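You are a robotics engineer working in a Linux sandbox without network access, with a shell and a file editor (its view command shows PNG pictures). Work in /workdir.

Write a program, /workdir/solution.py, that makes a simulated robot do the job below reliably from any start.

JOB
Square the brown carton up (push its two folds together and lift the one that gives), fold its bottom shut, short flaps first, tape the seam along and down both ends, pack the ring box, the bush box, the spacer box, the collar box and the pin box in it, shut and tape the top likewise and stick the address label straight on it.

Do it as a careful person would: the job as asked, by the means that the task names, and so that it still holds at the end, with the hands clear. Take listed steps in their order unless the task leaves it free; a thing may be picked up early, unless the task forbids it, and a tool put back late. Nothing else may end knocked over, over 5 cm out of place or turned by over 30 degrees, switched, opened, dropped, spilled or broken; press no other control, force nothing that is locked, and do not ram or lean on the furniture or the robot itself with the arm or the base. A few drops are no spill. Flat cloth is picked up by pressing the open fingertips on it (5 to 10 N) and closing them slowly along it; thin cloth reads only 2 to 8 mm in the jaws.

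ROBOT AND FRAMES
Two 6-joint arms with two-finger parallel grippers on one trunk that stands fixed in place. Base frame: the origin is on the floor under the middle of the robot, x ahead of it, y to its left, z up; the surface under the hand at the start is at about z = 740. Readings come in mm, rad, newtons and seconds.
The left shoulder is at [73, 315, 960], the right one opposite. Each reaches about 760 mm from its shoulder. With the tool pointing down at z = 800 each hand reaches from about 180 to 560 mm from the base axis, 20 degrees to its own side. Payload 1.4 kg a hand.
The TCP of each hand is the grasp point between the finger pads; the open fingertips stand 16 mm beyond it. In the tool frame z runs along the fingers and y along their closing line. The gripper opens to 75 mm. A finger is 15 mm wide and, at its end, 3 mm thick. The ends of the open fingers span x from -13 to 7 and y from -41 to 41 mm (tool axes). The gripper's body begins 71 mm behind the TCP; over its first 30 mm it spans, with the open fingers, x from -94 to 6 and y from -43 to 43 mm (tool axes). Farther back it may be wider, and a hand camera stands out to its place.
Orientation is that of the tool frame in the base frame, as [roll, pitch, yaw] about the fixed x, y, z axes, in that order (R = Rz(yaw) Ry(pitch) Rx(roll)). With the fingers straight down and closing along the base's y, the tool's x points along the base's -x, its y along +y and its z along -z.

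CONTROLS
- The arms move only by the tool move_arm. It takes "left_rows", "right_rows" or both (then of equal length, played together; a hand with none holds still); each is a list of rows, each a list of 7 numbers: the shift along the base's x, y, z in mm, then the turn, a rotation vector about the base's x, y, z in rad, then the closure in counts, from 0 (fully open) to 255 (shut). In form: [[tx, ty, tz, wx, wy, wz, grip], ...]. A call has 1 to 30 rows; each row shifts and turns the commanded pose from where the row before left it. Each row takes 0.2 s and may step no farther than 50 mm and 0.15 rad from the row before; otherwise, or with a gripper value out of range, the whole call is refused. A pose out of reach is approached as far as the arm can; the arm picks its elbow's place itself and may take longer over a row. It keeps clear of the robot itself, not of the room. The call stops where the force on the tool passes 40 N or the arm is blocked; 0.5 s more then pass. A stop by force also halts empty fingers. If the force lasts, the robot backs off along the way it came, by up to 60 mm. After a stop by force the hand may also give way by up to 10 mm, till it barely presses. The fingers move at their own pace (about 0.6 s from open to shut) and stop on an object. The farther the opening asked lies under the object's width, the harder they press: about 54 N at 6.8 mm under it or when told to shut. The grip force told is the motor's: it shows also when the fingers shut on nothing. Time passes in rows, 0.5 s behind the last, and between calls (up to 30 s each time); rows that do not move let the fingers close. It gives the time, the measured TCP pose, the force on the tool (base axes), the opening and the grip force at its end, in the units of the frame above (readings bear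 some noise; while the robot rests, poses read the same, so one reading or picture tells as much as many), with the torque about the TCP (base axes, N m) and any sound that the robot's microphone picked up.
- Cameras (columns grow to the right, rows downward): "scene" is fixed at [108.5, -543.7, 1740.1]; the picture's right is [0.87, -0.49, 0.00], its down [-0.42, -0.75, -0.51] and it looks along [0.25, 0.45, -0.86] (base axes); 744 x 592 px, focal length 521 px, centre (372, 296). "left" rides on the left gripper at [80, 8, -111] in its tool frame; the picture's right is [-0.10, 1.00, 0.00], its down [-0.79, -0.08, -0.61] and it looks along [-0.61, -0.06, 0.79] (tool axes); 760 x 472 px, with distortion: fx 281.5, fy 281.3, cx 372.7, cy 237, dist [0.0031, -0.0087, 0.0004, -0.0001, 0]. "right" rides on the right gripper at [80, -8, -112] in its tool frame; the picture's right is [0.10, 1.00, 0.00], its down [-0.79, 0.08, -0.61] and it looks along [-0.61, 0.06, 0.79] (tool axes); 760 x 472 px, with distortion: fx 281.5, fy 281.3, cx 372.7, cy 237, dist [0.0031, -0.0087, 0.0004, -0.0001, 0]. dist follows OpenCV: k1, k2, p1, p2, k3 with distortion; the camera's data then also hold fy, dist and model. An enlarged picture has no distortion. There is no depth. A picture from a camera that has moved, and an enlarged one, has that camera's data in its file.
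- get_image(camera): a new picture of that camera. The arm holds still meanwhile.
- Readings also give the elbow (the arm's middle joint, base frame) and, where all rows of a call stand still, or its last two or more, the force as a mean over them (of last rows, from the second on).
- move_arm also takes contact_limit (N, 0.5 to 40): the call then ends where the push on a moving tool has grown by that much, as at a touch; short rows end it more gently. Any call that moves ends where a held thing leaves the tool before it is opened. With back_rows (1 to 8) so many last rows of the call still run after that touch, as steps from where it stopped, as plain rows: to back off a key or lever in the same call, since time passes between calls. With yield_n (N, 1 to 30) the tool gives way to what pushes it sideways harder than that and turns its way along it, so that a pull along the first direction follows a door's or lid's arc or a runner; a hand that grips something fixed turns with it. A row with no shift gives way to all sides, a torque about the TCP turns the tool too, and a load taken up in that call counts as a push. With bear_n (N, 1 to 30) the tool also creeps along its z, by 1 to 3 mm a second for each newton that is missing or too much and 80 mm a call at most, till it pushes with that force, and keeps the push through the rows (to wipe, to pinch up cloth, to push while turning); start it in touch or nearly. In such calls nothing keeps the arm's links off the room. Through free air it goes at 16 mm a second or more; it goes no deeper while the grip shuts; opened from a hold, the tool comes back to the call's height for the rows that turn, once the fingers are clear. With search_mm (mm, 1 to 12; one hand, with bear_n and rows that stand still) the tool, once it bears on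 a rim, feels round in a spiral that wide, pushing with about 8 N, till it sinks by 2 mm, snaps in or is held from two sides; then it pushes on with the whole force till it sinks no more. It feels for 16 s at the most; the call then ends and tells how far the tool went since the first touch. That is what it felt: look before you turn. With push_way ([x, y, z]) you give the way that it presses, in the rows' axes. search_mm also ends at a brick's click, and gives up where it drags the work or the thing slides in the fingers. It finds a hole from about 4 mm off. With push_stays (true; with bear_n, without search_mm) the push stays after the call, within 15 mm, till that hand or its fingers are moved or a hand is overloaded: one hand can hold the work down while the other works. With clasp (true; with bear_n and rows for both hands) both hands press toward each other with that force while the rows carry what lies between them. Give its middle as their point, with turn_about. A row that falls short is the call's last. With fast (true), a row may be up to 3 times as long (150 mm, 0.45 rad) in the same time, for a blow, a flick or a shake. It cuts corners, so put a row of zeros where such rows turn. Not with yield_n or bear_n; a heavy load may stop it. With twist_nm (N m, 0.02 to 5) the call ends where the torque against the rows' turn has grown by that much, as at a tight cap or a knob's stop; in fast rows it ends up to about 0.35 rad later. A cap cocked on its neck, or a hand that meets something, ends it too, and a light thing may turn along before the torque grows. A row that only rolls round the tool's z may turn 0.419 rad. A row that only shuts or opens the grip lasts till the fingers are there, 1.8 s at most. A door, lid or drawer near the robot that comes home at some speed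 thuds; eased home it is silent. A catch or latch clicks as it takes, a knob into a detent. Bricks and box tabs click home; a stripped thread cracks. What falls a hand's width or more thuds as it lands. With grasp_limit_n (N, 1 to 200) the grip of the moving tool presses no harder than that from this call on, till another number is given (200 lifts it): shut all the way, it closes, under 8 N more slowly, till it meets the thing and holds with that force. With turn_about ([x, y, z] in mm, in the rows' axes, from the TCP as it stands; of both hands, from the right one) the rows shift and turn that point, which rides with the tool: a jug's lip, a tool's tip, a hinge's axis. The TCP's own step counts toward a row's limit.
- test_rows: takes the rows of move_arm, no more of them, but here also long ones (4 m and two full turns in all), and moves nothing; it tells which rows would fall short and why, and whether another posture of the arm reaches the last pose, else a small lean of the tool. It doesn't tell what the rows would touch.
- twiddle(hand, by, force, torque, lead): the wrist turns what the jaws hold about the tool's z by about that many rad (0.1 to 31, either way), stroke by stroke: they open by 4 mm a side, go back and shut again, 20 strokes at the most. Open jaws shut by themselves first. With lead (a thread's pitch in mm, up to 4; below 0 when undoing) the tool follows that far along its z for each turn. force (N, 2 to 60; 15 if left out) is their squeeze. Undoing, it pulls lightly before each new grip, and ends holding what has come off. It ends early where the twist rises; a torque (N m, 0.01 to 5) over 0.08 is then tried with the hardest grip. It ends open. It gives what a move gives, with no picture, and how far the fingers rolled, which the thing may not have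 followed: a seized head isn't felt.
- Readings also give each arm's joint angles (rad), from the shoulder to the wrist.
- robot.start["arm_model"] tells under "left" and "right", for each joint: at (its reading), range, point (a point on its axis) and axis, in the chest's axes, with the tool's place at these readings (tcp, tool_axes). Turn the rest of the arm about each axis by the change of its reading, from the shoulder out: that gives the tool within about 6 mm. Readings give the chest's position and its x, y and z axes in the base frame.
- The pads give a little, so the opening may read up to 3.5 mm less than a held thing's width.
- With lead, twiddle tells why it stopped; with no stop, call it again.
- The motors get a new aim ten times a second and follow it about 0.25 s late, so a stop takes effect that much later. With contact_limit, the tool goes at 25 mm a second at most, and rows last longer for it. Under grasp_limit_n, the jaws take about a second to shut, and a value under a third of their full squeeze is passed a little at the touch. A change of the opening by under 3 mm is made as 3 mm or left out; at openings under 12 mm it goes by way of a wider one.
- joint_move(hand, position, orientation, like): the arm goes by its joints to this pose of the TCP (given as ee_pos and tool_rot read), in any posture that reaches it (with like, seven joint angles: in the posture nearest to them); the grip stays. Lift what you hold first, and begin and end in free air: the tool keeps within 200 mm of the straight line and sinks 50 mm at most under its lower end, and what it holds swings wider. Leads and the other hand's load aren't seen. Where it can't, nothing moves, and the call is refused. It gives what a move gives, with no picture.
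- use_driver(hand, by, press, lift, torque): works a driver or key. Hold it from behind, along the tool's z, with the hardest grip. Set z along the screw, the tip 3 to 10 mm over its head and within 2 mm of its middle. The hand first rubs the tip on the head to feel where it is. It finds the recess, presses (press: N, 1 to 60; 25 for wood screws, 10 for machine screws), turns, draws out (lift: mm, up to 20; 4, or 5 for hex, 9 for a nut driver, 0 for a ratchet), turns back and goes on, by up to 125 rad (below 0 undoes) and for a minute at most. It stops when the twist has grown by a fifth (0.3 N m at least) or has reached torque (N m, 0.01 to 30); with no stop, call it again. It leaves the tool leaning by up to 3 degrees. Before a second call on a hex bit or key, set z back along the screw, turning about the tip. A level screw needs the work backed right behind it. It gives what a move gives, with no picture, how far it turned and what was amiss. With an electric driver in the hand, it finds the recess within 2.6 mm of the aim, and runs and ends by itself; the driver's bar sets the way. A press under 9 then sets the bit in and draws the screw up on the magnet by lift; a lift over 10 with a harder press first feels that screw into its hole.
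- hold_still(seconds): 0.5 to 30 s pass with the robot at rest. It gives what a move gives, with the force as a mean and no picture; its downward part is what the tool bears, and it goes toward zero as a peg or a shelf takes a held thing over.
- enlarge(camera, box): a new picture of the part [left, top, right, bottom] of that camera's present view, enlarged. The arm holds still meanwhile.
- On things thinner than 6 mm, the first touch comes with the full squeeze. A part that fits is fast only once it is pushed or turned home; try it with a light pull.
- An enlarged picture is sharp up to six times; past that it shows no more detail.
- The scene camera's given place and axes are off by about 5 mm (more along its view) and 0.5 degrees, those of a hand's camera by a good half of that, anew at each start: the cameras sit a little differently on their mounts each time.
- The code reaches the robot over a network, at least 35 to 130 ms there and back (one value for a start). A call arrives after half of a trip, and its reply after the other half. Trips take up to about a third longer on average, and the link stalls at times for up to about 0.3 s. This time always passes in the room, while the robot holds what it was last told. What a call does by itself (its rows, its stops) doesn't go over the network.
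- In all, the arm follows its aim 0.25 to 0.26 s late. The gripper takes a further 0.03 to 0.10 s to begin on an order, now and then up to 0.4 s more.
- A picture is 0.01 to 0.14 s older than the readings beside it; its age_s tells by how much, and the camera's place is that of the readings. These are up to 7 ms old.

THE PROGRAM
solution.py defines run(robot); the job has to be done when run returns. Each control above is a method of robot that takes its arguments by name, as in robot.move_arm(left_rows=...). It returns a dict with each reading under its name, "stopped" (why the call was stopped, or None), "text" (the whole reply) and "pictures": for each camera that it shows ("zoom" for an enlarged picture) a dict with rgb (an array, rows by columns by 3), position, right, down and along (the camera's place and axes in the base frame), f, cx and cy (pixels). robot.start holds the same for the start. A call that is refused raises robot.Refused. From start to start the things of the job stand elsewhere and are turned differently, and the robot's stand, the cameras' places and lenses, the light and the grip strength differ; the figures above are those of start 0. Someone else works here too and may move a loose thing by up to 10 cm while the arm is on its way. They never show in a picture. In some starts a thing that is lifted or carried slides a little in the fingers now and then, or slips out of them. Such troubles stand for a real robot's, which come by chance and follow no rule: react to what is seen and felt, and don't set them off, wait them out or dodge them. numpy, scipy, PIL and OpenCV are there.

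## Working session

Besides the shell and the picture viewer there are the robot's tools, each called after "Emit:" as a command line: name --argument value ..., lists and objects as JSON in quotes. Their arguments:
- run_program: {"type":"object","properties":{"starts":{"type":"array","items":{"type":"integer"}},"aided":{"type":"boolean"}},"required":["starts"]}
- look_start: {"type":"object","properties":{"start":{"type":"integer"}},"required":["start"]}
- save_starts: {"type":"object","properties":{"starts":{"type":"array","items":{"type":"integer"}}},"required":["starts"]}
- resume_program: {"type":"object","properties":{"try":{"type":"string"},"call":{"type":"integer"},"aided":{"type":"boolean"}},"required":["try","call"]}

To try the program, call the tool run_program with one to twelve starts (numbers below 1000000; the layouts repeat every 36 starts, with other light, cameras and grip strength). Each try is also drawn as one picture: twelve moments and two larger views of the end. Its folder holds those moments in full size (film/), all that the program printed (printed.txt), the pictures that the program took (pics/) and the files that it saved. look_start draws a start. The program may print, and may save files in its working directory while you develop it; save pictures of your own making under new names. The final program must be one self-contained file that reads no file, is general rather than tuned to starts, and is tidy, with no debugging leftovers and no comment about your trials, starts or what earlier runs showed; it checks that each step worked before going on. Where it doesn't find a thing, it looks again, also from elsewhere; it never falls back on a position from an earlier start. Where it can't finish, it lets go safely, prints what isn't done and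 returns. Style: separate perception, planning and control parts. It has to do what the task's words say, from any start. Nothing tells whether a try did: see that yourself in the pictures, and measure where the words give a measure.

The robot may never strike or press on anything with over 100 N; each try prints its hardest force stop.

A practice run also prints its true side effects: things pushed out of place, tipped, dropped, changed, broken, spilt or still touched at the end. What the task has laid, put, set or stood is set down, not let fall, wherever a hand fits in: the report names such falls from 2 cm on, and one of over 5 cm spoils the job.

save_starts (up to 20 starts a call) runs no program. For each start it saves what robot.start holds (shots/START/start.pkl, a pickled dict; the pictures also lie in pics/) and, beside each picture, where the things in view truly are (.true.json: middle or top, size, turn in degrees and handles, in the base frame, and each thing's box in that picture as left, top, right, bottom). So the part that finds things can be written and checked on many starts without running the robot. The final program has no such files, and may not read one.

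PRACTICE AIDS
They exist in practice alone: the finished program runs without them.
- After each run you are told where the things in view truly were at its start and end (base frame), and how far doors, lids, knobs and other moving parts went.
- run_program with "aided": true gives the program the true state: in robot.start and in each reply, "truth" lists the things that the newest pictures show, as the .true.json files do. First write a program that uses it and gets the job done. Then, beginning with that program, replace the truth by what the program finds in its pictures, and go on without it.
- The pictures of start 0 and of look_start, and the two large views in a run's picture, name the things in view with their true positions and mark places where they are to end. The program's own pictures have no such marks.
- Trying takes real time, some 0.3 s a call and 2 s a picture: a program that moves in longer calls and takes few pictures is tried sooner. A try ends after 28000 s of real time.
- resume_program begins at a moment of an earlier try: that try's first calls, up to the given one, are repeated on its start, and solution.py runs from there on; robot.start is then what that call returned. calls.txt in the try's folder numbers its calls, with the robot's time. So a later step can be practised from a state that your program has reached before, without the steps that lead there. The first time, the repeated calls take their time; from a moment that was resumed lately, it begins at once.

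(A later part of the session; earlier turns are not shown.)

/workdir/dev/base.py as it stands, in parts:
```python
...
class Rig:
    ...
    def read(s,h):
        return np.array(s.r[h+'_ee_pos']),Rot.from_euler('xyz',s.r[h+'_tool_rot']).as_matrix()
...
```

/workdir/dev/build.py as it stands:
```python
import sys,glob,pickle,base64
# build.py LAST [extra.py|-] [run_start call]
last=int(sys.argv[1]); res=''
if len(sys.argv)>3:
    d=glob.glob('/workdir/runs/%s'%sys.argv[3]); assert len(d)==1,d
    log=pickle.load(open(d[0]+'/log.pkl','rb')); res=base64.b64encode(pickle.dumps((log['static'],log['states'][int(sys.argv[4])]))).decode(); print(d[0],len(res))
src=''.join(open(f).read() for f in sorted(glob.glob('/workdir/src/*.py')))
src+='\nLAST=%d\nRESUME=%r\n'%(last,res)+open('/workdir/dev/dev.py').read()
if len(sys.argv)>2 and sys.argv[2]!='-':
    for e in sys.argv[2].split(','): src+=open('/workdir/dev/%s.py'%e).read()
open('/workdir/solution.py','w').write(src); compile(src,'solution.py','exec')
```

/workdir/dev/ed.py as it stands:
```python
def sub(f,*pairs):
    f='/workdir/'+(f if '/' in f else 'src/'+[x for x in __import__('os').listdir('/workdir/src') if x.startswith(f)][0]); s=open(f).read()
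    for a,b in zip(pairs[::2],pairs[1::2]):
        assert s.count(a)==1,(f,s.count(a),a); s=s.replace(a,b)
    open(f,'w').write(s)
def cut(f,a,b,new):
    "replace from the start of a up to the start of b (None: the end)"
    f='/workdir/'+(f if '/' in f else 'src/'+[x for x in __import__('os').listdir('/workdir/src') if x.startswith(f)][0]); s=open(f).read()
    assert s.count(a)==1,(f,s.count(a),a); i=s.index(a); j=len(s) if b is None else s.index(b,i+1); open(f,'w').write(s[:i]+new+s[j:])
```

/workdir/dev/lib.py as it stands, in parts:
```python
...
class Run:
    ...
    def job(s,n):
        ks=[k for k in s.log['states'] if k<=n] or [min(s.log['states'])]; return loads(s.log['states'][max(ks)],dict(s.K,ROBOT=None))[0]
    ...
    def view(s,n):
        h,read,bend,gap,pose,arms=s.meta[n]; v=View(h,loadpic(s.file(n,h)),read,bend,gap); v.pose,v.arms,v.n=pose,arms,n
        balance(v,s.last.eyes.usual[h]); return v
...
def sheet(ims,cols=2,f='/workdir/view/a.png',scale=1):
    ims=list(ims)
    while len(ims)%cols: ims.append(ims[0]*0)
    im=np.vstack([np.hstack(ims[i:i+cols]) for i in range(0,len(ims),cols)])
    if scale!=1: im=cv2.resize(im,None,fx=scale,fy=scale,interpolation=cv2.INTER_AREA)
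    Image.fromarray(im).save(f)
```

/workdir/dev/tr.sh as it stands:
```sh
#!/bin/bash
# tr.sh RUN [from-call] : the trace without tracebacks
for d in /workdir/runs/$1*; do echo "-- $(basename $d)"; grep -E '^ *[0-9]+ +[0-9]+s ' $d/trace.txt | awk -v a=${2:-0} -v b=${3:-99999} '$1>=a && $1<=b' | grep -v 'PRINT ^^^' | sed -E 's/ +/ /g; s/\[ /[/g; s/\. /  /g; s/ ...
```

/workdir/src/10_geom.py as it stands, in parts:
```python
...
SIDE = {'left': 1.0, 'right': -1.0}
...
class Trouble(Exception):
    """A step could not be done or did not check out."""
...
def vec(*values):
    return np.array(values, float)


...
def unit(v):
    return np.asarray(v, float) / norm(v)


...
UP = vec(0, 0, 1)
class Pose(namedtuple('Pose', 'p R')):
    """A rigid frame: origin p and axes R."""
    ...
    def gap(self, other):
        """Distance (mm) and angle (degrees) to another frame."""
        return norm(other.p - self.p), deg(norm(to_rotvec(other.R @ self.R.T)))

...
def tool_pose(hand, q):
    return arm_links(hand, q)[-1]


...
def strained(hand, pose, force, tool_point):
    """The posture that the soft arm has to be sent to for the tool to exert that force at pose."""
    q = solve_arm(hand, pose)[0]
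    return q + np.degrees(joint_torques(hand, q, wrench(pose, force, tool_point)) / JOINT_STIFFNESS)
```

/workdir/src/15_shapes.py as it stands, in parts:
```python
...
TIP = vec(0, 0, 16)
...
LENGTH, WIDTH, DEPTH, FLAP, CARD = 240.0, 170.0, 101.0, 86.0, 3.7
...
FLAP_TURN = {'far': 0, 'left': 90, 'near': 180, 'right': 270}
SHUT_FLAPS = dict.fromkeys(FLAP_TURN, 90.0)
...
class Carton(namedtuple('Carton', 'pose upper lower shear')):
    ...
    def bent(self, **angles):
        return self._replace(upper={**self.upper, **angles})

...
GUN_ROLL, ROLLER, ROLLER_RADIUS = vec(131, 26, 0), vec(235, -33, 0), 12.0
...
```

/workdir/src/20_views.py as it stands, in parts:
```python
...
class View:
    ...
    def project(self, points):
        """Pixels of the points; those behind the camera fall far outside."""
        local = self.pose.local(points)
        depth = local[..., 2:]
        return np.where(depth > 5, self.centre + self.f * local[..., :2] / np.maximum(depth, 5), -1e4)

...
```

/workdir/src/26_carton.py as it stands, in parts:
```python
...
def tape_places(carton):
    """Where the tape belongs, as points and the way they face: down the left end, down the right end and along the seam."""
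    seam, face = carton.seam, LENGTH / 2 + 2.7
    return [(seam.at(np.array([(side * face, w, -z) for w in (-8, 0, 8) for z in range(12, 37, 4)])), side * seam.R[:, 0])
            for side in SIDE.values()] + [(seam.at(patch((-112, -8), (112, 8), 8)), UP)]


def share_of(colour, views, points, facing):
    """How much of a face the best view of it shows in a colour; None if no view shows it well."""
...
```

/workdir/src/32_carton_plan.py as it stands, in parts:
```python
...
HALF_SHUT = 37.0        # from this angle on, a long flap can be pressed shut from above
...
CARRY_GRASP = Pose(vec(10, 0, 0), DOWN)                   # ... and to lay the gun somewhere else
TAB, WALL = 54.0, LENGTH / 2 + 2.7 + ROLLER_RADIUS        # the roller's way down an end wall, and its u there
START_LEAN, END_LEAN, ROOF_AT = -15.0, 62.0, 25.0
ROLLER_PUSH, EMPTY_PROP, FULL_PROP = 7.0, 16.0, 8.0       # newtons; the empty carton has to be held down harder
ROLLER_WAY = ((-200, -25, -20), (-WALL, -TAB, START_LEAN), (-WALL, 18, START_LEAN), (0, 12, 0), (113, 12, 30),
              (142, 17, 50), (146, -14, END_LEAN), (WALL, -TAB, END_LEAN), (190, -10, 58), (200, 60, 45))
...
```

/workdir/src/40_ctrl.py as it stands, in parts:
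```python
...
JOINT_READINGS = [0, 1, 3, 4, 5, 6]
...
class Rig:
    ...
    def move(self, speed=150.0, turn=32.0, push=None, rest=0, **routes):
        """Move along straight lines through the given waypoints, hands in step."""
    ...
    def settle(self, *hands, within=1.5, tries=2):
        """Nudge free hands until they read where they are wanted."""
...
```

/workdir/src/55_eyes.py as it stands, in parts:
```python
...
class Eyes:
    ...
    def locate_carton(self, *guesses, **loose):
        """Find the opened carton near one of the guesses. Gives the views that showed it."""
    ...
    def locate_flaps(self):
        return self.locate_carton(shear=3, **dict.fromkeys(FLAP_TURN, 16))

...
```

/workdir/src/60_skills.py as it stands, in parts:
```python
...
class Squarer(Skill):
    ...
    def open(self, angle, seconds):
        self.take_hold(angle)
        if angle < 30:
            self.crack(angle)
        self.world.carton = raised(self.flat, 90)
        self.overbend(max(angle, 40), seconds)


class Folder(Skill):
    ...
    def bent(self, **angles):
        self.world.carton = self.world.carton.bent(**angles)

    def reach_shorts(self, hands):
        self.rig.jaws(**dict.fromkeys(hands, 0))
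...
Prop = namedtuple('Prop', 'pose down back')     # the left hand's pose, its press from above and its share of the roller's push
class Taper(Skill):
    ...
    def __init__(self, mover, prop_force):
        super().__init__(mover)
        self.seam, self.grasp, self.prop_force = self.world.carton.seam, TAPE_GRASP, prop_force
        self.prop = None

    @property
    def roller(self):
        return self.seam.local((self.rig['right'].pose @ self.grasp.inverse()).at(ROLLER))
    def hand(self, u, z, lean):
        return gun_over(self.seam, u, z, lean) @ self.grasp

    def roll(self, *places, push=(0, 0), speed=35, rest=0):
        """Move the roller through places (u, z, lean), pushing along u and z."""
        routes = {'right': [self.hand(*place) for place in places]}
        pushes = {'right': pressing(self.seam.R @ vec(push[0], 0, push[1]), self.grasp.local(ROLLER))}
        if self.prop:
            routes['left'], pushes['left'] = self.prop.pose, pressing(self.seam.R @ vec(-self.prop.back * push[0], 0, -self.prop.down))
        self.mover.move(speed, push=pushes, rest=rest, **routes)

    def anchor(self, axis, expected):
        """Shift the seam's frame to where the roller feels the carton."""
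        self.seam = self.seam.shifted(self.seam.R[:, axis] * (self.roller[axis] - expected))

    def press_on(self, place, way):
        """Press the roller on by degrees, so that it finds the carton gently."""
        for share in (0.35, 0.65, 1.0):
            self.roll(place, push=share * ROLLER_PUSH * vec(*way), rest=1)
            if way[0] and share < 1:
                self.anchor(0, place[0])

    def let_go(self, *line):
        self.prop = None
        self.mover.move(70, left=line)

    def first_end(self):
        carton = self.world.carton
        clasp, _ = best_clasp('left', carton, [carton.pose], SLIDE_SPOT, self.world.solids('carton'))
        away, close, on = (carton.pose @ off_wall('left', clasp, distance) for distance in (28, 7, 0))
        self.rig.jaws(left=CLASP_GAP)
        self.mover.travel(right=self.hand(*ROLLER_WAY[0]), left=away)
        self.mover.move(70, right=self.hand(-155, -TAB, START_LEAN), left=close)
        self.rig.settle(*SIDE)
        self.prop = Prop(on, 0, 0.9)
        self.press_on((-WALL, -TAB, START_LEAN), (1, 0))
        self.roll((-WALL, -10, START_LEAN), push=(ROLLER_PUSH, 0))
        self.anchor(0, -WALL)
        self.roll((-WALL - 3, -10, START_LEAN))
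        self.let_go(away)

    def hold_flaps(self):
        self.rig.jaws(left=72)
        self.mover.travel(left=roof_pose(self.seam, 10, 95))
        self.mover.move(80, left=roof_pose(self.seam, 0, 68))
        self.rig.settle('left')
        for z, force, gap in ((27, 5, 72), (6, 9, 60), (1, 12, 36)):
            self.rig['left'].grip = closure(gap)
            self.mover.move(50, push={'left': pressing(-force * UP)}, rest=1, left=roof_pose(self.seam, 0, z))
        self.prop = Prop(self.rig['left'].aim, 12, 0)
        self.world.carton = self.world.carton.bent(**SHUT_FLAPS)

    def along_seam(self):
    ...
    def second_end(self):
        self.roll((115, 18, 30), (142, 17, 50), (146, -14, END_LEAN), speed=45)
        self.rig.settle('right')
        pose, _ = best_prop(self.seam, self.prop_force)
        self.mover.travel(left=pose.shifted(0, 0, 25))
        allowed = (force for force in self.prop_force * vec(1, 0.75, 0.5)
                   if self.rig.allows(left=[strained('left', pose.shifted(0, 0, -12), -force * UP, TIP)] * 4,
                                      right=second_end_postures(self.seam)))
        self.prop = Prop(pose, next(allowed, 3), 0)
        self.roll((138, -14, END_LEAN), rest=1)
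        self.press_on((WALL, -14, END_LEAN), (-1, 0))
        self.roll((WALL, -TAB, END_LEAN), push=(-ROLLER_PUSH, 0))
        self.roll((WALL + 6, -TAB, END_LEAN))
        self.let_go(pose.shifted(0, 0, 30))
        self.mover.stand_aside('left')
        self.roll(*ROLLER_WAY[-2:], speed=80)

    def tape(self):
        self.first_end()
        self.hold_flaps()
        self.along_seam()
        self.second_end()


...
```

```bash
cd /workdir && cat > /tmp/e.py <<'EOF'
exec(open('/workdir/dev/ed.py').read())
sub('32','TAB, WALL = 54.0, LENGTH / 2 + 2.7 + ROLLER_RADIUS        # the roller\'s way down an end wall, and its u there',
 'FIRST_TAB, TAB = 72.0, 56.0                               # how far down the end walls the roller runs ...\nWALL = LENGTH / 2 + 2.7 + ROLLER_RADIUS                   # ... and its u there',
 '(-WALL, -TAB, START_LEAN), (-WALL, 18','(-WALL, -FIRST_TAB, START_LEAN), (-WALL, 18')
sub('60','''        self.prop = None

    @property
    def roller''','''        self.prop, self.rips = None, 0

    @property
    def roller''',
'''        self.mover.move(speed, push=pushes, rest=rest, **routes)

    def anchor''','''        self.mover.move(speed, push=pushes, rest=rest, **routes)
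        self.rips += self.rig.heard.count('rip')

    def anchor''',
'''    def press_on(self, place, way):''','''    def press_on(self, place, way, force=ROLLER_PUSH):''',
'push=share * ROLLER_PUSH * vec(*way)','push=share * force * vec(*way)')
cut('60',"        self.mover.move(70, right=self.hand(-155","    def hold_flaps",'''        self.mover.move(70, right=self.hand(-155, -FIRST_TAB, START_LEAN), left=close)
        self.rig.settle(*SIDE)
        self.prop = Prop(on, 0, 0.9)
        for force in ROLLER_PUSH * vec(1, 1.3, 1.6):
            self.press_on((-WALL, -FIRST_TAB, START_LEAN), (1, 0), force)
            self.roll((-WALL, -8, START_LEAN), push=(force, 0))
            self.anchor(0, -WALL)
            self.roll((-WALL - 3, -8, START_LEAN))
            if self.rips:
                return self.let_go(away)
            self.roll((-WALL - 12, -12, START_LEAN), (-WALL - 12, -FIRST_TAB, START_LEAN), speed=60)
        self.let_go(away)
        raise Trouble('the tape does not take')

''')
sub('60','''        self.prop = Prop(self.rig['left'].aim, 12, 0)
        self.world.carton = self.world.carton.bent(**SHUT_FLAPS)
''','''        self.prop = Prop(self.rig['left'].aim, 12, 0)
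        self.world.carton = self.world.carton.bent(**SHUT_FLAPS)
''',
'''        self.first_end()
        self.hold_flaps()
        self.along_seam()
        self.second_end()
''','''        """The world keeps the long flaps as half shut until the tape has been seen to hold them."""
        loose = self.world.carton
        try:
            self.first_end()
            self.hold_flaps()
            self.along_seam()
            self.second_end()
        finally:
            self.world.carton = loose
''')
sub('55','''        return self.locate_carton(shear=3, **dict.fromkeys(FLAP_TURN, 16))''','''        carton = self.world.carton
        others = [carton.bent(near=angle, far=angle) for angle in (50, 90) if carton.upper['near'] > HALF_SHUT]
        return self.locate_carton(carton, *others, shear=3, **dict.fromkeys(FLAP_TURN, 16))''')
EOF
python3 /tmp/e.py && grep -n "def bent" -A8 src/15_shapes.py && grep -n "SHUT_FLAPS =" src/*.py && cat src/26_carton.py && python3 dev/build.py 14 m0 076_start1 289
```

```text
183:    def bent(self, **angles):
184-        return self._replace(upper={**self.upper, **angles})
185-
186-    def rested(self):
187-        """The same carton with its lowest point on the table."""
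188-        low = min(panel.pose.p[2] - np.abs(panel.pose.R[2]) @ panel.half for panel in self.solids())
189-        return self.at(self.pose.shifted(0, 0, TABLE - low))
190-
191-    @property
src/15_shapes.py:151:SHUT_FLAPS = dict.fromkeys(FLAP_TURN, 90.0)


# =============================================================================
# Perception: the opened carton
# =============================================================================

SHRINK = 4
FLAP_ANGLES = {**dict.fromkeys(ENDS, np.arange(-80, 125, 8)), **dict.fromkeys(SIDES, np.arange(-12, 96, 6))}


def outline(view, solids):
    """Where the solids are in a view made smaller by SHRINK."""
    mask = np.zeros((view.rgb.shape[0] // SHRINK, view.rgb.shape[1] // SHRINK), np.uint8)
    for solid in solids:
        local = view.pose.local(solid.corners)
        if local[:, 2].max() > 20:
            pixels = (view.centre + 0.5 + view.f * local[:, :2] / np.maximum(local[:, 2:], 20)) / SHRINK - 0.5
            cv2.fillConvexPoly(mask, cv2.convexHull(np.int32(8 * pixels)), 1, shift=3)
    return mask


def card_map(view):
    """Above 0 where the view shows card or tape, below 0 where it shows something else."""
    card = (np.maximum(likeness(view.tints, 'card'), likeness(view.tints, 'tape')) - 0.5) * view.usable
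    blocked = cv2.dilate(outline(view, view.arms), np.ones((3, 3)))
    return cv2.resize(card, blocked.shape[::-1], interpolation=cv2.INTER_AREA) * (1 - blocked)


def climb(worth, start, steps):
    """The values near start at which worth is highest."""
    values, best = start, worth(start)
    for scale in (1, 1, 0.5, 0.5, 0.25):
        for step in np.diag(scale * steps)[steps > 0]:
            for way in (step, -step):
                before = best
                while (trial := worth(values + way)) > best:
                    values, best = values + way, trial
                if best > before:
                    break
    return values


def aligned(view, solids, hiders):
    """The view with its camera moved by the little that puts the solids on its edges."""
    def moved(values):
        turn = rot_x(values[3]) @ rot_y(values[4]) @ rot_z(values[5])
        return Pose(view.pose.p + values[:3] - turn @ view.pose.p, turn)

    def build(values):
        return [solid._replace(pose=moved(values) @ solid.pose) for solid in solids]

    out = copy(view)
    out.pose = moved(fit_edges([view], build, np.zeros(6), (2.5, 2.5, 2.5, 0.5, 0.5, 0.5), hiders, (5, 3, 2), 16.0)).inverse() @ view.pose
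    return out


def find_carton(views, guesses, loose, hiders=()):
    """The carton that the views show, near one of the guesses, and how well it fits, from 0 to 1.

    Loose tells by how many degrees the shear and the upper flaps may be off; the others are about as guessed."""
    maps = [card_map(view) for view in views]

    def overlap(carton):
        solids = carton.solids()
        return sum(float((card * outline(view, solids)).sum()) for view, card in zip(views, maps))

    guess = max(guesses, key=overlap)
    start = np.r_[guess.place, guess.shear, [guess.upper[name] for name in FLAP_TURN], 0, 0, 0]
    leeway = np.r_[25, 25, 8, [loose.get(name, 1.5) for name in ('shear', *FLAP_TURN)], 1.5, 0.5, 0.5]

    def build(values):
        carton = guess._replace(shear=max(values[3], FLAT - 90)).moved(values[:3]).bent(**dict(zip(FLAP_TURN, values[4:8])))
        return carton.at(Pose(carton.pose.p + values[8] * UP, rot_x(values[9]) @ rot_y(values[10]) @ carton.pose.R))

    def refined(views, values):
        return fit_edges(views, lambda values: build(values).solids(), values, leeway, hiders, (6, 4, 3, 2), 12.0)

    def scanned(views, values):
        """The same values with each loose flap at the angle that the views bear out best."""
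        def evidence(trial):
            carton = build(trial)
            support, count = edge_support(views, carton.solids(), (), 16.0, 2.0)
            return (support - 0.55) * count + 0.05 * overlap(carton) - 0.05 * np.abs(trial - start)[4:8].sum()

        for name in SIDES + ENDS:
            index = 4 + list(FLAP_TURN).index(name)
            if name in loose:
                covered = name in ENDS and max(values[4], values[6]) > 28
                angles = [max(90, values[index])] if covered else np.r_[values[index], FLAP_ANGLES[name]]
                values = max((np.r_[values[:index], angle, values[index + 1:]] for angle in angles), key=evidence)
        return values

    steps = np.r_[10, 10, 4, np.where(leeway[3:8] > 2, leeway[3:8] / 2, 0), 0, 0, 0]
    values = climb(lambda values: overlap(build(values)) - 3 * (((values - start) / leeway) ** 2).sum(), start, steps)
    for _ in range(3):
        values = refined(views, values)
        sharper = [aligned(view, build(values).solids(), hiders) for view in views]
        before, values = values, scanned(sharper, values)
        if np.abs(values - before).max() < 7:
            break
    carton = build(refined(sharper, values))
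    inside = np.concatenate([card[outline(view, carton.solids()) > 0] for view, card in zip(views, maps)])
    brown = (inside > 0).sum() / (np.count_nonzero(inside) + 50)
    return carton, min(edge_support(sharper, carton.solids(), hiders, 12.0)[0] / 0.75, brown)


def tape_places(carton):
    """Where the tape belongs, as points and the way they face: down the left end, down the right end and along the seam."""
    seam, face = carton.seam, LENGTH / 2 + 2.7
    return [(seam.at(np.array([(side * face, w, -z) for w in (-8, 0, 8) for z in range(12, 37, 4)])), side * seam.R[:, 0])
            for side in SIDE.values()] + [(seam.at(patch((-112, -8), (112, 8), 8)), UP)]


def share_of(colour, views, points, facing):
    """How much of a face the best view of it shows in a colour; None if no view shows it well."""
    options = []
    for view in views:
        pixels = view.project(points)
        shown = view.shows(pixels) & ~hidden(view.pose.p, points, view.arms)
        squareness = unit(view.pose.p - points.mean(axis=0)) @ facing
        if shown.mean() > 0.7 and squareness > 0.35:
            options.append((squareness * shown.mean(), likeness(sample(view.tints, pixels[shown]), colour).mean()))
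    return max(options)[1] if options else None
/workdir/runs/076_start1 105284
```

Emit:
resume_program --try "076_start1" --call 289 --aided true

```text
start 1: the program ran to its end; ended at 621 s after 52 calls; force stops 0; side effects: order gun is still touched; order gun does not stay where it was left; picture: runs/078_start1/film.png
truly, at the start (base frame, mm): brown carton middle [441.0, 65.0, 742.0], turned -90.0 degrees; ring box middle [463.0, 315.0, 760.0], turned 2.0 degrees; brown carton inside top [397.0, 65.0, 828.0], turned -90.0 degrees; bush box middle [372.0, 427.0, 757.0], turned 162.0 degrees; spacer box middle [546.0, 300.0, 755.0], turned 70.0 degrees; collar box middle [467.0, 410.0, 756.0], turned 5.0 degrees; pin box middle [531.0, -488.0, 754.0], turned 36.0 degrees; address label middle [664.0, 286.0, 815.0], turned -88.0 degrees; brown carton back bottom flap middle [347.0, -105.0, 752.0], turned to 0.0 degrees (shut 90.0, open 0.0); brown carton front bottom flap middle [347.0, 65.0, 742.0], turned to 0.0 degrees (shut 90.0, open 0.0); brown carton right bottom flap middle [350.0, -140.0, 745.0], turned to -0.0 degrees (shut 90.0, open 0.0); brown carton left bottom flap middle [352.0, 100.0, 749.0], turned to 0.0 degrees (shut 90.0, open 0.0); brown carton back wall middle [440.0, -105.0, 752.0], turned to 178.0 degrees (shut 90.0, open 0.0); brown carton left wall middle [441.0, 100.0, 749.0], turned to 2.0 degrees (shut 90.0, open 0.0); brown carton back top flap middle [534.0, -106.0, 752.0], turned to 0.0 degrees (shut 90.0, open 0.0); brown carton front top flap middle [535.0, 64.0, 742.0], turned to 0.0 degrees (shut 90.0, open 0.0)
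truly, at the end (base frame, mm): brown carton middle [454.0, -196.0, 876.0], turned -41.0 degrees; ring box middle [376.0, 533.0, 760.0], turned 1.0 degrees; brown carton inside top [511.0, -131.0, 921.0], turned -41.0 degrees; bush box middle [372.0, 427.0, 757.0], turned 162.0 degrees; spacer box middle [546.0, 300.0, 755.0], turned 70.0 degrees; collar box middle [467.0, 410.0, 756.0], turned 5.0 degrees; pin box middle [531.0, -488.0, 754.0], turned 36.0 degrees; address label middle [664.0, 286.0, 815.0], turned -88.0 degrees; red tape gun middle [333.0, 26.0, 1006.0], turned -47.0 degrees; brown carton left bottom flap middle [453.0, -80.0, 921.0], turned to 92.8 degrees (shut 90.0, open 0.0); brown carton back bottom flap middle [542.0, -99.0, 927.0], turned to 90.5 degrees (shut 90.0, open 0.0); brown carton front bottom flap middle [482.0, -163.0, 927.0], turned to 90.4 degrees (shut 90.0, open 0.0); brown carton left wall middle [421.0, -51.0, 876.0], turned to 89.1 degrees (shut 90.0, open 0.0); brown carton back wall middle [570.0, -67.0, 876.0], turned to 90.9 degrees (shut 90.0, open 0.0); brown carton right bottom flap middle [572.0, -183.0, 920.0], turned to 94.1 degrees (shut 90.0, open 0.0); brown carton right wall middle [604.0, -212.0, 876.0], turned to 89.1 degrees (shut 90.0, open 0.0)
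truly, parts that move: brown carton back bottom flap turns from 90 (shut) to 0 (open) degrees: 0 at the start, 0 to 90.5 on the way, 90.5 at the end; brown carton front bottom flap turns from 90 (shut) to 0 (open) degrees: 0 at the start, 0 to 90.4 on the way, 90.4 at the end; brown carton right bottom flap turns from 90 (shut) to 0 (open) degrees: -0 at the start, -0 to 94.1 on the way, 94.1 at the end; brown carton left bottom flap turns from 90 (shut) to 0 (open) degrees: 0 at the start, 0 to 92.9 on the way, 92.8 at the end; brown carton back wall turns from 90 (shut) to 0 (open) degrees: 178 at the start, 88.9 to 178 on the way, 90.9 at the end; brown carton left wall turns from 90 (shut) to 0 (open) degrees: 2 at the start, 2 to 91.1 on the way, 89.1 at the end; brown carton back top flap turns from 90 (shut) to 0 (open) degrees: 0 at the start, 0 to 0.2 on the way, 0.2 at the end; brown carton front top flap turns from 90 (shut) to 0 (open) degrees: 0 at the start, 0 to 0.4 on the way, 0.4 at the end
tape the bottom: stopped in row 4 (left hand): the arm was blocked (hand on something outside); the commanded pose is now the measured one
^^^^^^^^^^^^^^^^^^^^^^^^^^^^^^^^^^^^
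                      for hand, path in paths.items()})
                      ^^^^^^^^^^^^^^^^^^^^^^^^^^^^^^^^^
  File "solution.py", line 3177, in send
    if not D.film: return _send(s,commands,**o)
                          ~~~~~^^^^^^^^^^^^^^^^
  File "solution.py", line 1966, in send
    self.call('move_arm', **{hand + '_rows': part[first:first + CALL_ROWS] for hand, part in rows.items()},
    ~~~~~~~~~^^^^^^^^^^^^^^^^^^^^^^^^^^^^^^^^^^^^^^^^^^^^^^^^^^^^^^^^^^^^^^^^^^^^^^^^^^^^^^^^^^^^^^^^^^^^^^
              **options)
              ^^^^^^^^^^
  File "solution.py", line 3075, in g
    if after: after(s,r,*a,**k)
              ~~~~~^^^^^^^^^^^^
  File "solution.py", line 3087, in called
    if D.t-D.t0>CAP or D.troubles>MAXT: raise RuntimeError('dev cap')
                                        ^^^^^^^^^^^^^^^^^^^^^^^^^^^^^
RuntimeError: dev cap
```

```bash
cd /workdir && dev/tr.sh 078_start1 | cut -c1-260; cat dev/fo.py; python3 dev/fo.py 078 333 341 left
```

```text
-- 078_start1
 289 0s == 4 tape the bottom
 294 519s red tape gun [410.3 -422.3 769 ] -90 err [4.3 3.6 0 ] -0.1 tilt 0
 294 519s > pick right lean 0 gap 50 [410.3 -422.3 769 ]/-90 4.0 [426 -522.2 769 ]
 302 534s gap 21.8
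 302 534s > first_end
 309 550s roll (-134.7, -72.0, -15.0) [2.4 0 ] [-136.3 -0.7 -73.9]
 310 552s roll (-134.7, -72.0, -15.0) [4.5 0 ] [-134.5 -0.6 -75.2]
 311 553s roll (-134.7, -72.0, -15.0) [7 0.] [-135.2 -0.4 -75.3]
 312 555s ! heard: rip, rip
 312 555s roll (-134.7, -8, -15.0) (np.float64(7.0), 0) [-132.6 -0.9 -18.7]
 313 557s roll (-137.7, -8, -15.0) [-136.2 0.6 -15.6]
 314 558s > hold_flaps
 322 572s > along_seam
 323 574s roll (-98, 20, -15.0) [-100.4 -1.1 15.8]
 324 576s ! heard: rip
 324 576s roll (-100, 12, -12) [0 -2.4] [-100.4 -0.9 9.8]
 325 577s ! heard: rip
 325 577s roll (-100, 12, -12) [0 -4.5] [-100.2 -1.1 9.3]
 326 578s roll (-100, 12, -12) [0 -7.] [-100.4 -1 8.3]
 327 581s ! heard: rip
 327 581s roll (-40, 12, -10) (0.5, -7.0) [-45.4 -2.2 8.7]
 330 594s ! heard: rip, rip, rip, rip
 331 595s roll (113, 12, 30) (0.5, -7.0) [112.8 -0.9 9.1]
 331 595s > second_end
 332 599s roll (146, -14, 62.0) [145.5 -0.5 -18.6]
 336 612s test every row is in reach
 337 614s roll (138, -14, 62.0) [138.7 -2.3 -16.8]
 338 615s roll (134.7, -14, 62.0) [-2.4 0 ] [131.8 0.5 -18.1]
 339 616s roll (134.7, -14, 62.0) [-4.5 0 ] [128.5 1.9 -18.6]
 340 618s ! heard: rip
 340 618s !! stopped stopped in row 4 (left hand): the arm was blocked (hand on something outside); the commanded pose is now the measured one ('left', array([-0.3, 1.8, 1.3]), array([4 , -5 , 10.2]))
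 340 618s PRINT tape the bottom: stopped in row 4 (left hand): the arm was blocked (hand on something outside); the commanded pose is now the measured one
 340 618s > recover
exec(open('/workdir/dev/lib.py').read())
r=Run(sys.argv[1])
for n in range(int(sys.argv[2]),int(sys.argv[3])+1):
    c=r.calls.get(n)
    if c and c[1]=='move_arm': print(n,*['%s F%s g%.0f e%s q%s'%(h[0],vec(*c[2][h+'_force']),c[2][h+'_finger_gap'],c[3][h][1]-c[3][h][0],np.degrees(np.array(c[2][h+'_joint angles'])[JOINT_READINGS]).round().astype(int)) for h in (sys.argv[4:] or SIDE)])
333 l F[5.5 4.1 2. ] g10 e[-1.3 -2.1  0.4] q[-45   9  95  44  89  51]
334 l F[-10.5   0.5  -4.8] g10 e[ 74.9 320.6  48.6] q[  4  22  76  41  70 -25]
335 l F[-9.2  7.6 -3.3] g10 e[-0.9 -2.9  2.9] q[ 40  37  66  39  61 -79]
337 l F[ 0.5 -1.1 17.8] g10 e[-5.4  4.3  5.6] q[ 39  38  70  37  62 -80]
338 l F[-2.9  2.3 16.4] g10 e[-5.7  4.6  4.2] q[ 39  38  71  36  61 -80]
339 l F[-2.1  1.1 15.6] g10 e[-2.5  0.8  4.7] q[ 39  38  71  34  61 -80]
340 l F[-0.3  1.8  1.3] g10 e[ 4.  -5.  10.2] q[ 39  38  71  32  61 -80]
```

```bash
cd /workdir && grep -n "MOST_GIVE" -B3 -A14 src/10_geom.py | sed -n 1,60p; cat > /tmp/t.py <<'EOF'
exec(open('/workdir/dev/lib.py').read())
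for name,ns in (('078',range(337,341)),('075',range(301,307)),('074',range(296,302))):
    r=Run(name)
    for n in ns:
        c=r.calls[n]; q=np.degrees(np.array(c[2]['left_joint angles'])[JOINT_READINGS]); f=r.last.rig['left'].fault[:6]
        if n==ns[0]:
            seam=r.last.world.carton.seam if name!='075' else r.job(263).world.carton.seam
            pose=tool_pose('left',q+f); pose=Pose(c[3]['left'][0],pose.R); qs=strained('left',pose,-16*UP,TIP)-f
        print(name,n,q,qs-q,tool_pose('left',qs).gap(tool_pose('left',q)),c[2]['left_force'],c[2]['left_moment'])
EOF
python3 /tmp/t.py; grep -h "blocked" runs/0*/trace.txt | cut -c1-250 | sort | uniq | head -30
```

```text
134-LIMITS = np.degrees([[-2.58, 3.02], [-1.536, 2.059], [0.035, 3.054],
135-                     [-1.536, 1.536], [0.035, 3.107], [-2.059, 2.059]])
136-JOINT_STIFFNESS = vec(80, 80, 80, 10, 10, 10)       # N m per rad
137:MOST_GIVE = 108.0                                   # mm that the tool may stay behind its command
138-UPPER_ARM, FOREARM, WRIST = 264.0, vec(245, 0, 60), 74.0
139-WRIST_TO_TCP = vec(44, 0, 166.3)
140-TOOL_AT_ZERO = np.array([[0, 0, 1.0], [0, 1, 0], [-1, 0, 0]])
141-
142-
143-def arm_links(hand, q):
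144-    """Frames of the upper arm, forearm, wrist link, wrist and tool for joint angles in degrees."""
145-    s = SIDE[hand]
146-    R = rot_z(-s * q[0])
147-    upper = Pose(vec(60, 300 * s, 960) + 20 * R[:, 0], R @ rot_y(q[1]))
148-    fore = Pose(upper.at(0, 0, UPPER_ARM), upper.R @ rot_y(q[2] - 90))
149-    link = Pose(fore.at(FOREARM), fore.R @ rot_y(q[3]))
150-    wrist = Pose(link.at(WRIST, 0, 0), link.R @ rot_z(s * (q[4] - 90)))
151-    R = wrist.R @ rot_x(-s * q[5]) @ TOOL_AT_ZERO
--
196-    """What the joints have to exert for a wrench; less if the arm would give so far that it counts as blocked."""
197-    motion = jacobian(hand, q)
198-    torques = motion.T @ asked
199:    return torques / max(1.0, 1000 * norm(motion[:3] @ (torques / JOINT_STIFFNESS)) / MOST_GIVE)
200-
201-
202-def strained(hand, pose, force, tool_point):
203-    """The posture that the soft arm has to be sent to for the tool to exert that force at pose."""
204-    q = solve_arm(hand, pose)[0]
205-    return q + np.degrees(joint_torques(hand, q, wrench(pose, force, tool_point)) / JOINT_STIFFNESS)
078 337 [ 39.2  37.6  70.5  36.6  62.  -79.7] [0.3 6.9 2.  9.2 3.3 1.8] (107.31945995109682, 19.275748700380046) [0.5, -1.1, 17.8] [0.11, 0.16, 0.04]
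078 338 [ 39.1  37.6  70.8  36.3  61.4 -79.7] [0.4 6.9 1.7 9.5 3.9 1.8] (105.98563284983811, 19.312739749636336) [-2.9, 2.3, 16.4] [0.11, 0.15, -0.02]
078 339 [ 39.1  37.7  71.3  34.4  61.  -79.7] [ 0.4  6.8  1.2 11.5  4.3  1.8] (109.04764208732192, 20.740494768598065) [-2.1, 1.1, 15.6] [0.06, 0.13, 0.02]
078 340 [ 39.2  37.8  71.1  32.   61.2 -79.8] [ 0.3  6.7  1.4 13.8  4.1  1.9] (118.63021585946765, 23.138412726346598) [-0.3, 1.8, 1.3] [0.11, 0.08, 0.09]
075 301 [ 38.9  30.1  82.3  32.9  61.  -79.9] [0.  7.1 2.1 9.6 3.6 1.6] (106.68611378142604, 19.850725954242733) [-0.7, 0.9, 18.0] [0.1, 0.23, 0.02]
075 302 [ 38.9  30.1  82.4  32.8  61.1 -79.9] [0.  7.1 2.  9.7 3.5 1.6] (106.18798448744401, 19.839858954927053) [-0.5, 0.4, 17.6] [0.08, 0.19, -0.04]
075 303 [ 38.9  30.4  82.6  31.3  61.1 -79.9] [ 0.   6.7  1.8 11.2  3.5  1.6] (107.4172137237373, 20.740139891177677) [-2.4, 0.4, 16.3] [-0.06, 0.25, -0.01]
075 304 [ 38.9  30.8  82.7  29.6  61.1 -80.2] [ 0.   6.3  1.7 12.8  3.5  1.9] (110.6078786513147, 22.07020456032719) [-1.1, 0.0, 14.1] [-0.08, 0.2, -0.03]
075 305 [ 38.9  30.5  83.1  29.2  61.2 -79.9] [ 0.   6.7  1.3 13.2  3.4  1.6] (111.35511064227073, 22.243320427249177) [2.5, -3.8, 13.7] [-0.06, 0.09, -0.11]
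075 306 [ 38.9  30.5  83.1  29.1  61.2 -79.8] [ 0.   6.7  1.3 13.3  3.4  1.5] (111.7286409626588, 22.29865770784956) [3.2, -3.1, 13.8] [-0.09, 0.12, -0.15]
074 296 [ 39.3  33.5  77.2  33.9  62.7 -79.7] [0.3 7.1 1.7 9.6 3.2 1.8] (105.93242916716106, 19.484368033947074) [-1.5, 0.8, 18.5] [0.09, 0.1, -0.03]
074 297 [ 39.   33.6  77.3  33.7  61.6 -79.7] [0.6 7.  1.6 9.8 4.3 1.8] (105.87564928278896, 19.713111901487938) [-3.0, 2.7, 17.7] [0.07, 0.12, 0.03]
074 298 [ 39.   33.7  77.4  33.3  61.4 -79.7] [ 0.6  6.9  1.5 10.2  4.5  1.8] (105.65642090586769, 19.91877925996986) [-3.2, 1.9, 16.7] [0.11, 0.14, 0.0]
074 299 [ 39.   34.1  77.4  31.7  61.2 -79.7] [ 0.6  6.5  1.5 11.8  4.7  1.8] (108.71744422051584, 21.1425922342407) [-1.0, 0.9, 15.2] [0.04, 0.13, 0.04]
074 300 [ 39.   34.3  77.4  30.7  61.3 -79.8] [ 0.6  6.3  1.5 12.8  4.6  1.9] (110.7460505908758, 21.90018056986813) [-1.5, 1.1, 14.3] [-0.09, 0.2, -0.04]
074 301 [ 39.   34.   77.3  30.   61.2 -79.9] [ 0.6  6.6  1.6 13.5  4.7  2.1] (117.20010440059936, 23.100332515714612) [-0.6, -0.1, 2.1] [0.09, 0.08, 0.05]
 249   441s   !! stopped stopped in row 13 (right hand): the arm was blocked (forearm on something outside); the commanded pose is now the measured one ('left', array([-1. , -0.2,  0.7]), array([ 9.7,  1.3, 12.9])) ('right', array([-20.9, -12.3,  -8.
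 249   441s PRINT fold the bottom shut: stopped in row 13 (right hand): the arm was blocked (forearm on something outside); the commanded pose is now the measured one
 273   480s   !! stopped stopped in row 6 (left hand): the arm was blocked (hand on something outside); the commanded pose is now the measured one ('left', array([-0.2, -0.2,  1. ]), array([ 4.1, -5.4,  8.2])) ('right', array([-0.1, -0.3, -0.5]), arr
 273   480s PRINT tape the bottom: stopped in row 6 (left hand): the arm was blocked (hand on something outside); the commanded pose is now the measured one
 284   478s   !! stopped stopped in row 5 (left hand): the arm was blocked (hand on something outside); the commanded pose is now the measured one ('left', array([ 2.1, -2.2,  3.6]), array([-0.5, -1.7,  4.3])) ('right', array([ 1.4, -1.2, -0.9]), arr
 301   544s   !! stopped stopped in row 3 (left hand): the arm was blocked (hand on something outside); the commanded pose is now the measured one ('left', array([-0.6, -0.1,  2.1]), array([ 2.7, -4.6, 10.8])) ('right', array([ 0.6, -0.1, -0.1]), arr
 301   544s PRINT tape the bottom: stopped in row 3 (left hand): the arm was blocked (hand on something outside); the commanded pose is now the measured one
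 340   618s   !! stopped stopped in row 4 (left hand): the arm was blocked (hand on something outside); the commanded pose is now the measured one ('left', array([-0.3,  1.8,  1.3]), array([ 4. , -5. , 10.2])) ('right', array([-0.1,  0.4, -0.7]), arr
 340   618s PRINT tape the bottom: stopped in row 4 (left hand): the arm was blocked (hand on something outside); the commanded pose is now the measured one
 340   623s   !! stopped stopped in row 25 (right hand): the arm was blocked (hand on something outside); the commanded pose is now the measured one ('left', array([ 1.1,  0.7, -0.2]), array([ 1. , -3. , -1.1])) ('right', array([-0.3,  2.7,  6.6]), a
 340   623s PRINT tape the bottom: stopped in row 25 (right hand): the arm was blocked (hand on something outside); the commanded pose is now the measured one
<run_path>.Stopped: stopped in row 5 (left hand): the arm was blocked (hand on something outside); the commanded pose is now the measured one
```

```bash
cd /workdir && cat > /tmp/e.py <<'EOF'
exec(open('/workdir/dev/ed.py').read())
sub('32','7.0, 16.0, 8.0 ','6.5, 13.0, 8.0 ')
sub('10','MOST_GIVE = 108.0 ','MOST_GIVE = 100.0 ')
sub('60','self.prop = Prop(pose, next(allowed, 3), 0)','self.prop = Prop(pose, next(allowed, 3), 0.3)',
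 'for force in ROLLER_PUSH * vec(1, 1.3, 1.6):','for force in ROLLER_PUSH * vec(1.1, 1.4, 1.7):')
EOF
python3 /tmp/e.py && python3 dev/build.py 14 m0 078_start1 294
```

```text
/workdir/runs/078_start1 105280
```

Emit:
resume_program --try "078_start1" --call 294 --aided true

```text
start 1: the program ran to its end; ended at 675 s after 72 calls; force stops 0; side effects: none; picture: runs/079_start1/film.png
truly, at the start (base frame, mm): brown carton middle [441.0, 65.0, 742.0], turned -90.0 degrees; ring box middle [463.0, 315.0, 760.0], turned 2.0 degrees; brown carton inside top [397.0, 65.0, 828.0], turned -90.0 degrees; bush box middle [372.0, 427.0, 757.0], turned 162.0 degrees; spacer box middle [546.0, 300.0, 755.0], turned 70.0 degrees; collar box middle [467.0, 410.0, 756.0], turned 5.0 degrees; pin box middle [531.0, -488.0, 754.0], turned 36.0 degrees; address label middle [664.0, 286.0, 815.0], turned -88.0 degrees; brown carton back bottom flap middle [347.0, -105.0, 752.0], turned to 0.0 degrees (shut 90.0, open 0.0); brown carton front bottom flap middle [347.0, 65.0, 742.0], turned to 0.0 degrees (shut 90.0, open 0.0); brown carton right bottom flap middle [350.0, -140.0, 745.0], turned to -0.0 degrees (shut 90.0, open 0.0); brown carton left bottom flap middle [352.0, 100.0, 749.0], turned to 0.0 degrees (shut 90.0, open 0.0); brown carton back wall middle [440.0, -105.0, 752.0], turned to 178.0 degrees (shut 90.0, open 0.0); brown carton left wall middle [441.0, 100.0, 749.0], turned to 2.0 degrees (shut 90.0, open 0.0); brown carton back top flap middle [534.0, -106.0, 752.0], turned to 0.0 degrees (shut 90.0, open 0.0); brown carton front top flap middle [535.0, 64.0, 742.0], turned to 0.0 degrees (shut 90.0, open 0.0)
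truly, at the end (base frame, mm): brown carton middle [445.0, -184.0, 876.0], turned -41.0 degrees; ring box middle [376.0, 533.0, 760.0], turned 1.0 degrees; brown carton inside top [502.0, -119.0, 921.0], turned -41.0 degrees; bush box middle [372.0, 427.0, 757.0], turned 162.0 degrees; spacer box middle [546.0, 300.0, 755.0], turned 70.0 degrees; collar box middle [467.0, 410.0, 756.0], turned 5.0 degrees; pin box middle [531.0, -488.0, 754.0], turned 36.0 degrees; address label middle [664.0, 286.0, 815.0], turned -88.0 degrees; brown carton front bottom flap middle [473.0, -152.0, 927.0], turned to 90.4 degrees (shut 90.0, open 0.0); brown carton left bottom flap middle [443.0, -68.0, 921.0], turned to 92.9 degrees (shut 90.0, open 0.0); brown carton right bottom flap middle [562.0, -172.0, 920.0], turned to 94.1 degrees (shut 90.0, open 0.0); brown carton back bottom flap middle [533.0, -88.0, 927.0], turned to 90.5 degrees (shut 90.0, open 0.0); brown carton left wall middle [411.0, -39.0, 876.0], turned to 89.1 degrees (shut 90.0, open 0.0); brown carton right wall middle [594.0, -200.0, 876.0], turned to 89.1 degrees (shut 90.0, open 0.0); brown carton front top flap middle [445.0, -184.0, 783.0], turned to 0.4 degrees (shut 90.0, open 0.0); brown carton back wall middle [561.0, -56.0, 876.0], turned to 90.9 degrees (shut 90.0, open 0.0)
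truly, parts that move: brown carton back bottom flap turns from 90 (shut) to 0 (open) degrees: 0 at the start, 0 to 90.5 on the way, 90.5 at the end; brown carton front bottom flap turns from 90 (shut) to 0 (open) degrees: 0 at the start, 0 to 90.4 on the way, 90.4 at the end; brown carton right bottom flap turns from 90 (shut) to 0 (open) degrees: -0 at the start, -0 to 94.1 on the way, 94.1 at the end; brown carton left bottom flap turns from 90 (shut) to 0 (open) degrees: 0 at the start, 0 to 92.9 on the way, 92.9 at the end; brown carton back wall turns from 90 (shut) to 0 (open) degrees: 178 at the start, 88.9 to 178 on the way, 90.9 at the end; brown carton left wall turns from 90 (shut) to 0 (open) degrees: 2 at the start, 2 to 91.1 on the way, 89.1 at the end; brown carton back top flap turns from 90 (shut) to 0 (open) degrees: 0 at the start, 0 to 0.2 on the way, 0.2 at the end; brown carton front top flap turns from 90 (shut) to 0 (open) degrees: 0 at the start, 0 to 0.4 on the way, 0.4 at the end
tape the bottom: the tape is not whole
^^^^^^^^^^^^^^^^^^^^^^^^^^^^^^^^^^^^
                      for hand, path in paths.items()})
                      ^^^^^^^^^^^^^^^^^^^^^^^^^^^^^^^^^
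  File "solution.py", line 3177, in send
    if not D.film: return _send(s,commands,**o)
                          ~~~~~^^^^^^^^^^^^^^^^
  File "solution.py", line 1966, in send
    self.call('move_arm', **{hand + '_rows': part[first:first + CALL_ROWS] for hand, part in rows.items()},
    ~~~~~~~~~^^^^^^^^^^^^^^^^^^^^^^^^^^^^^^^^^^^^^^^^^^^^^^^^^^^^^^^^^^^^^^^^^^^^^^^^^^^^^^^^^^^^^^^^^^^^^^
              **options)
              ^^^^^^^^^^
  File "solution.py", line 3075, in g
    if after: after(s,r,*a,**k)
              ~~~~~^^^^^^^^^^^^
  File "solution.py", line 3087, in called
    if D.t-D.t0>CAP or D.troubles>MAXT: raise RuntimeError('dev cap')
                                        ^^^^^^^^^^^^^^^^^^^^^^^^^^^^^
RuntimeError: dev cap
```

```bash
cd /workdir && dev/tr.sh 079_start1 310 | cut -c1-260; python3 dev/fo.py 079 338 346 left;  cat > dev/t29.py <<'EOF'
exec(open('/workdir/dev/lib.py').read())
r=Run(sys.argv[1]); ims=[]
for n in sorted(r.meta):
    if int(sys.argv[2])<=n<=int(sys.argv[3]):
        v=r.view(n); c=r.job(int(sys.argv[3])).world.carton; im=v.rgb.copy()
        for pts,f in tape_places(c):
            print(n,v.hand,share_of('tape',[v],pts,f),end='; ')
            if unit(v.pose.p-pts.mean(0))@f>0:
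                for p in v.project(pts): cv2.circle(im,tuple(int(x) for x in p),0,(0,255,0),-1)
        print(); ims.append(im)
sheet(ims,2)
EOF
python3 dev/t29.py 079 352 370
```

```text
-- 079_start1
 313 562s roll (-134.7, -72.0, -15.0) [2.5 0 ] [-135.3 0.2 -78.2]
 314 563s roll (-134.7, -72.0, -15.0) [4.6 0 ] [-135 0.3 -78.5]
 315 564s roll (-134.7, -72.0, -15.0) [7.2 0 ] [-134.3 0 -78.7]
 316 567s ! heard: rip
 316 567s roll (-134.7, -8, -15.0) (np.float64(7.15), 0) [-132.3 -0.1 -18.5]
 317 569s ! heard: rip
 317 569s roll (-137.7, -8, -15.0) [-137.3 0.7 -14.6]
 318 570s > hold_flaps
 326 584s > along_seam
 327 586s roll (-98, 20, -15.0) [-98.5 -1 16.5]
 328 587s ! heard: rip
 328 587s roll (-100, 12, -12) [0 -2.3] [-99.9 -0.1 7.9]
 329 588s roll (-100, 12, -12) [0 -4.2] [-98.8 -0.2 7.5]
 330 590s roll (-100, 12, -12) [0 -6.5] [-99.8 -0.4 7.8]
 331 592s ! heard: rip
 331 592s roll (-40, 12, -10) (0.5, -6.5) [-44.1 -1.3 8.3]
 334 606s ! heard: rip, rip, rip, rip
 335 607s roll (113, 12, 30) (0.5, -6.5) [116.9 -0 7.8]
 335 607s > second_end
 336 612s roll (146, -14, 62.0) [145.3 -0.3 -18.6]
 340 625s test every row is in reach
 341 627s roll (138, -14, 62.0) [138.7 -1.6 -17.6]
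 342 628s roll (134.7, -14, 62.0) [-2.3 0 ] [130.3 1.6 -17.9]
 343 629s ! heard: rip
 343 629s roll (134.7, -14, 62.0) [-4.2 0 ] [132.3 1 -18.5]
 344 630s ! heard: rip
 344 630s roll (134.7, -14, 62.0) [-6.5 0 ] [125 3.2 -17.7]
 345 632s ! heard: rip
 345 632s roll (134.7, -56.0, 62.0) (-6.5, 0) [123.7 7.6 -59.6]
 346 634s roll (140.7, -56.0, 62.0) [137.1 4.5 -59.9]
 349 645s ! heard: snap
 349 645s roll (200, 60, 45) [201.4 -1.3 57 ]
 349 645s > put right lean 0 gap 50 [410 -420 769.]/-90
 362 666s carton [488.3 -123.9 48 ] z 878 up 1.00 shear -1.2 l=85 r=99 n=88 f=92 fit 0.91 moved [5.3 -3 1.4] err [1.6 2.5 2.2] | bb=90 fb=90 lb=93 rb=94 ft=0 lt=1 bw=91 lw=89 rw=89 0.5s
 362 666s shows tape 1.00
 365 671s shows tape 0.27
 365 671s PRINT tape the bottom: the tape is not whole
 365 671s > recover
338 l F[-10.6   0.8  -4.1] g10 e[ 75.8 321.8  48.7] q[  3  22  77  40  70 -25]
339 l F[-8.2  6.1 -2.2] g10 e[-0.1 -2.3  2.9] q[ 40  37  67  38  61 -80]
341 l F[ 0.6 -0.4 17.3] g10 e[-3.   3.1  6. ] q[ 39  38  71  36  62 -80]
342 l F[-3.5  2.2 14. ] g10 e[-3.4  3.4  5.9] q[ 39  37  71  35  62 -80]
343 l F[-2.9  1.2 12.3] g10 e[-2.6  1.   5.9] q[ 39  37  72  34  61 -80]
344 l F[ 0.2  0.6 13.6] g10 e[-1.  -1.4  5.2] q[ 39  38  72  33  61 -80]
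345 l F[-0.4  1.7 13.2] g10 e[-1.  -1.5  5.1] q[ 39  38  72  33  61 -80]
346 l F[-3.4  3.4 12.6] g10 e[ 0.3 -1.   5.6] q[ 39  38  72  33  61 -80]
361 left 1.0; 361 left None; 361 left 1.0; 
362 right None; 362 right None; 362 right 1.0; 
365 right None; 365 right 0.27156892; 365 right None; 
```

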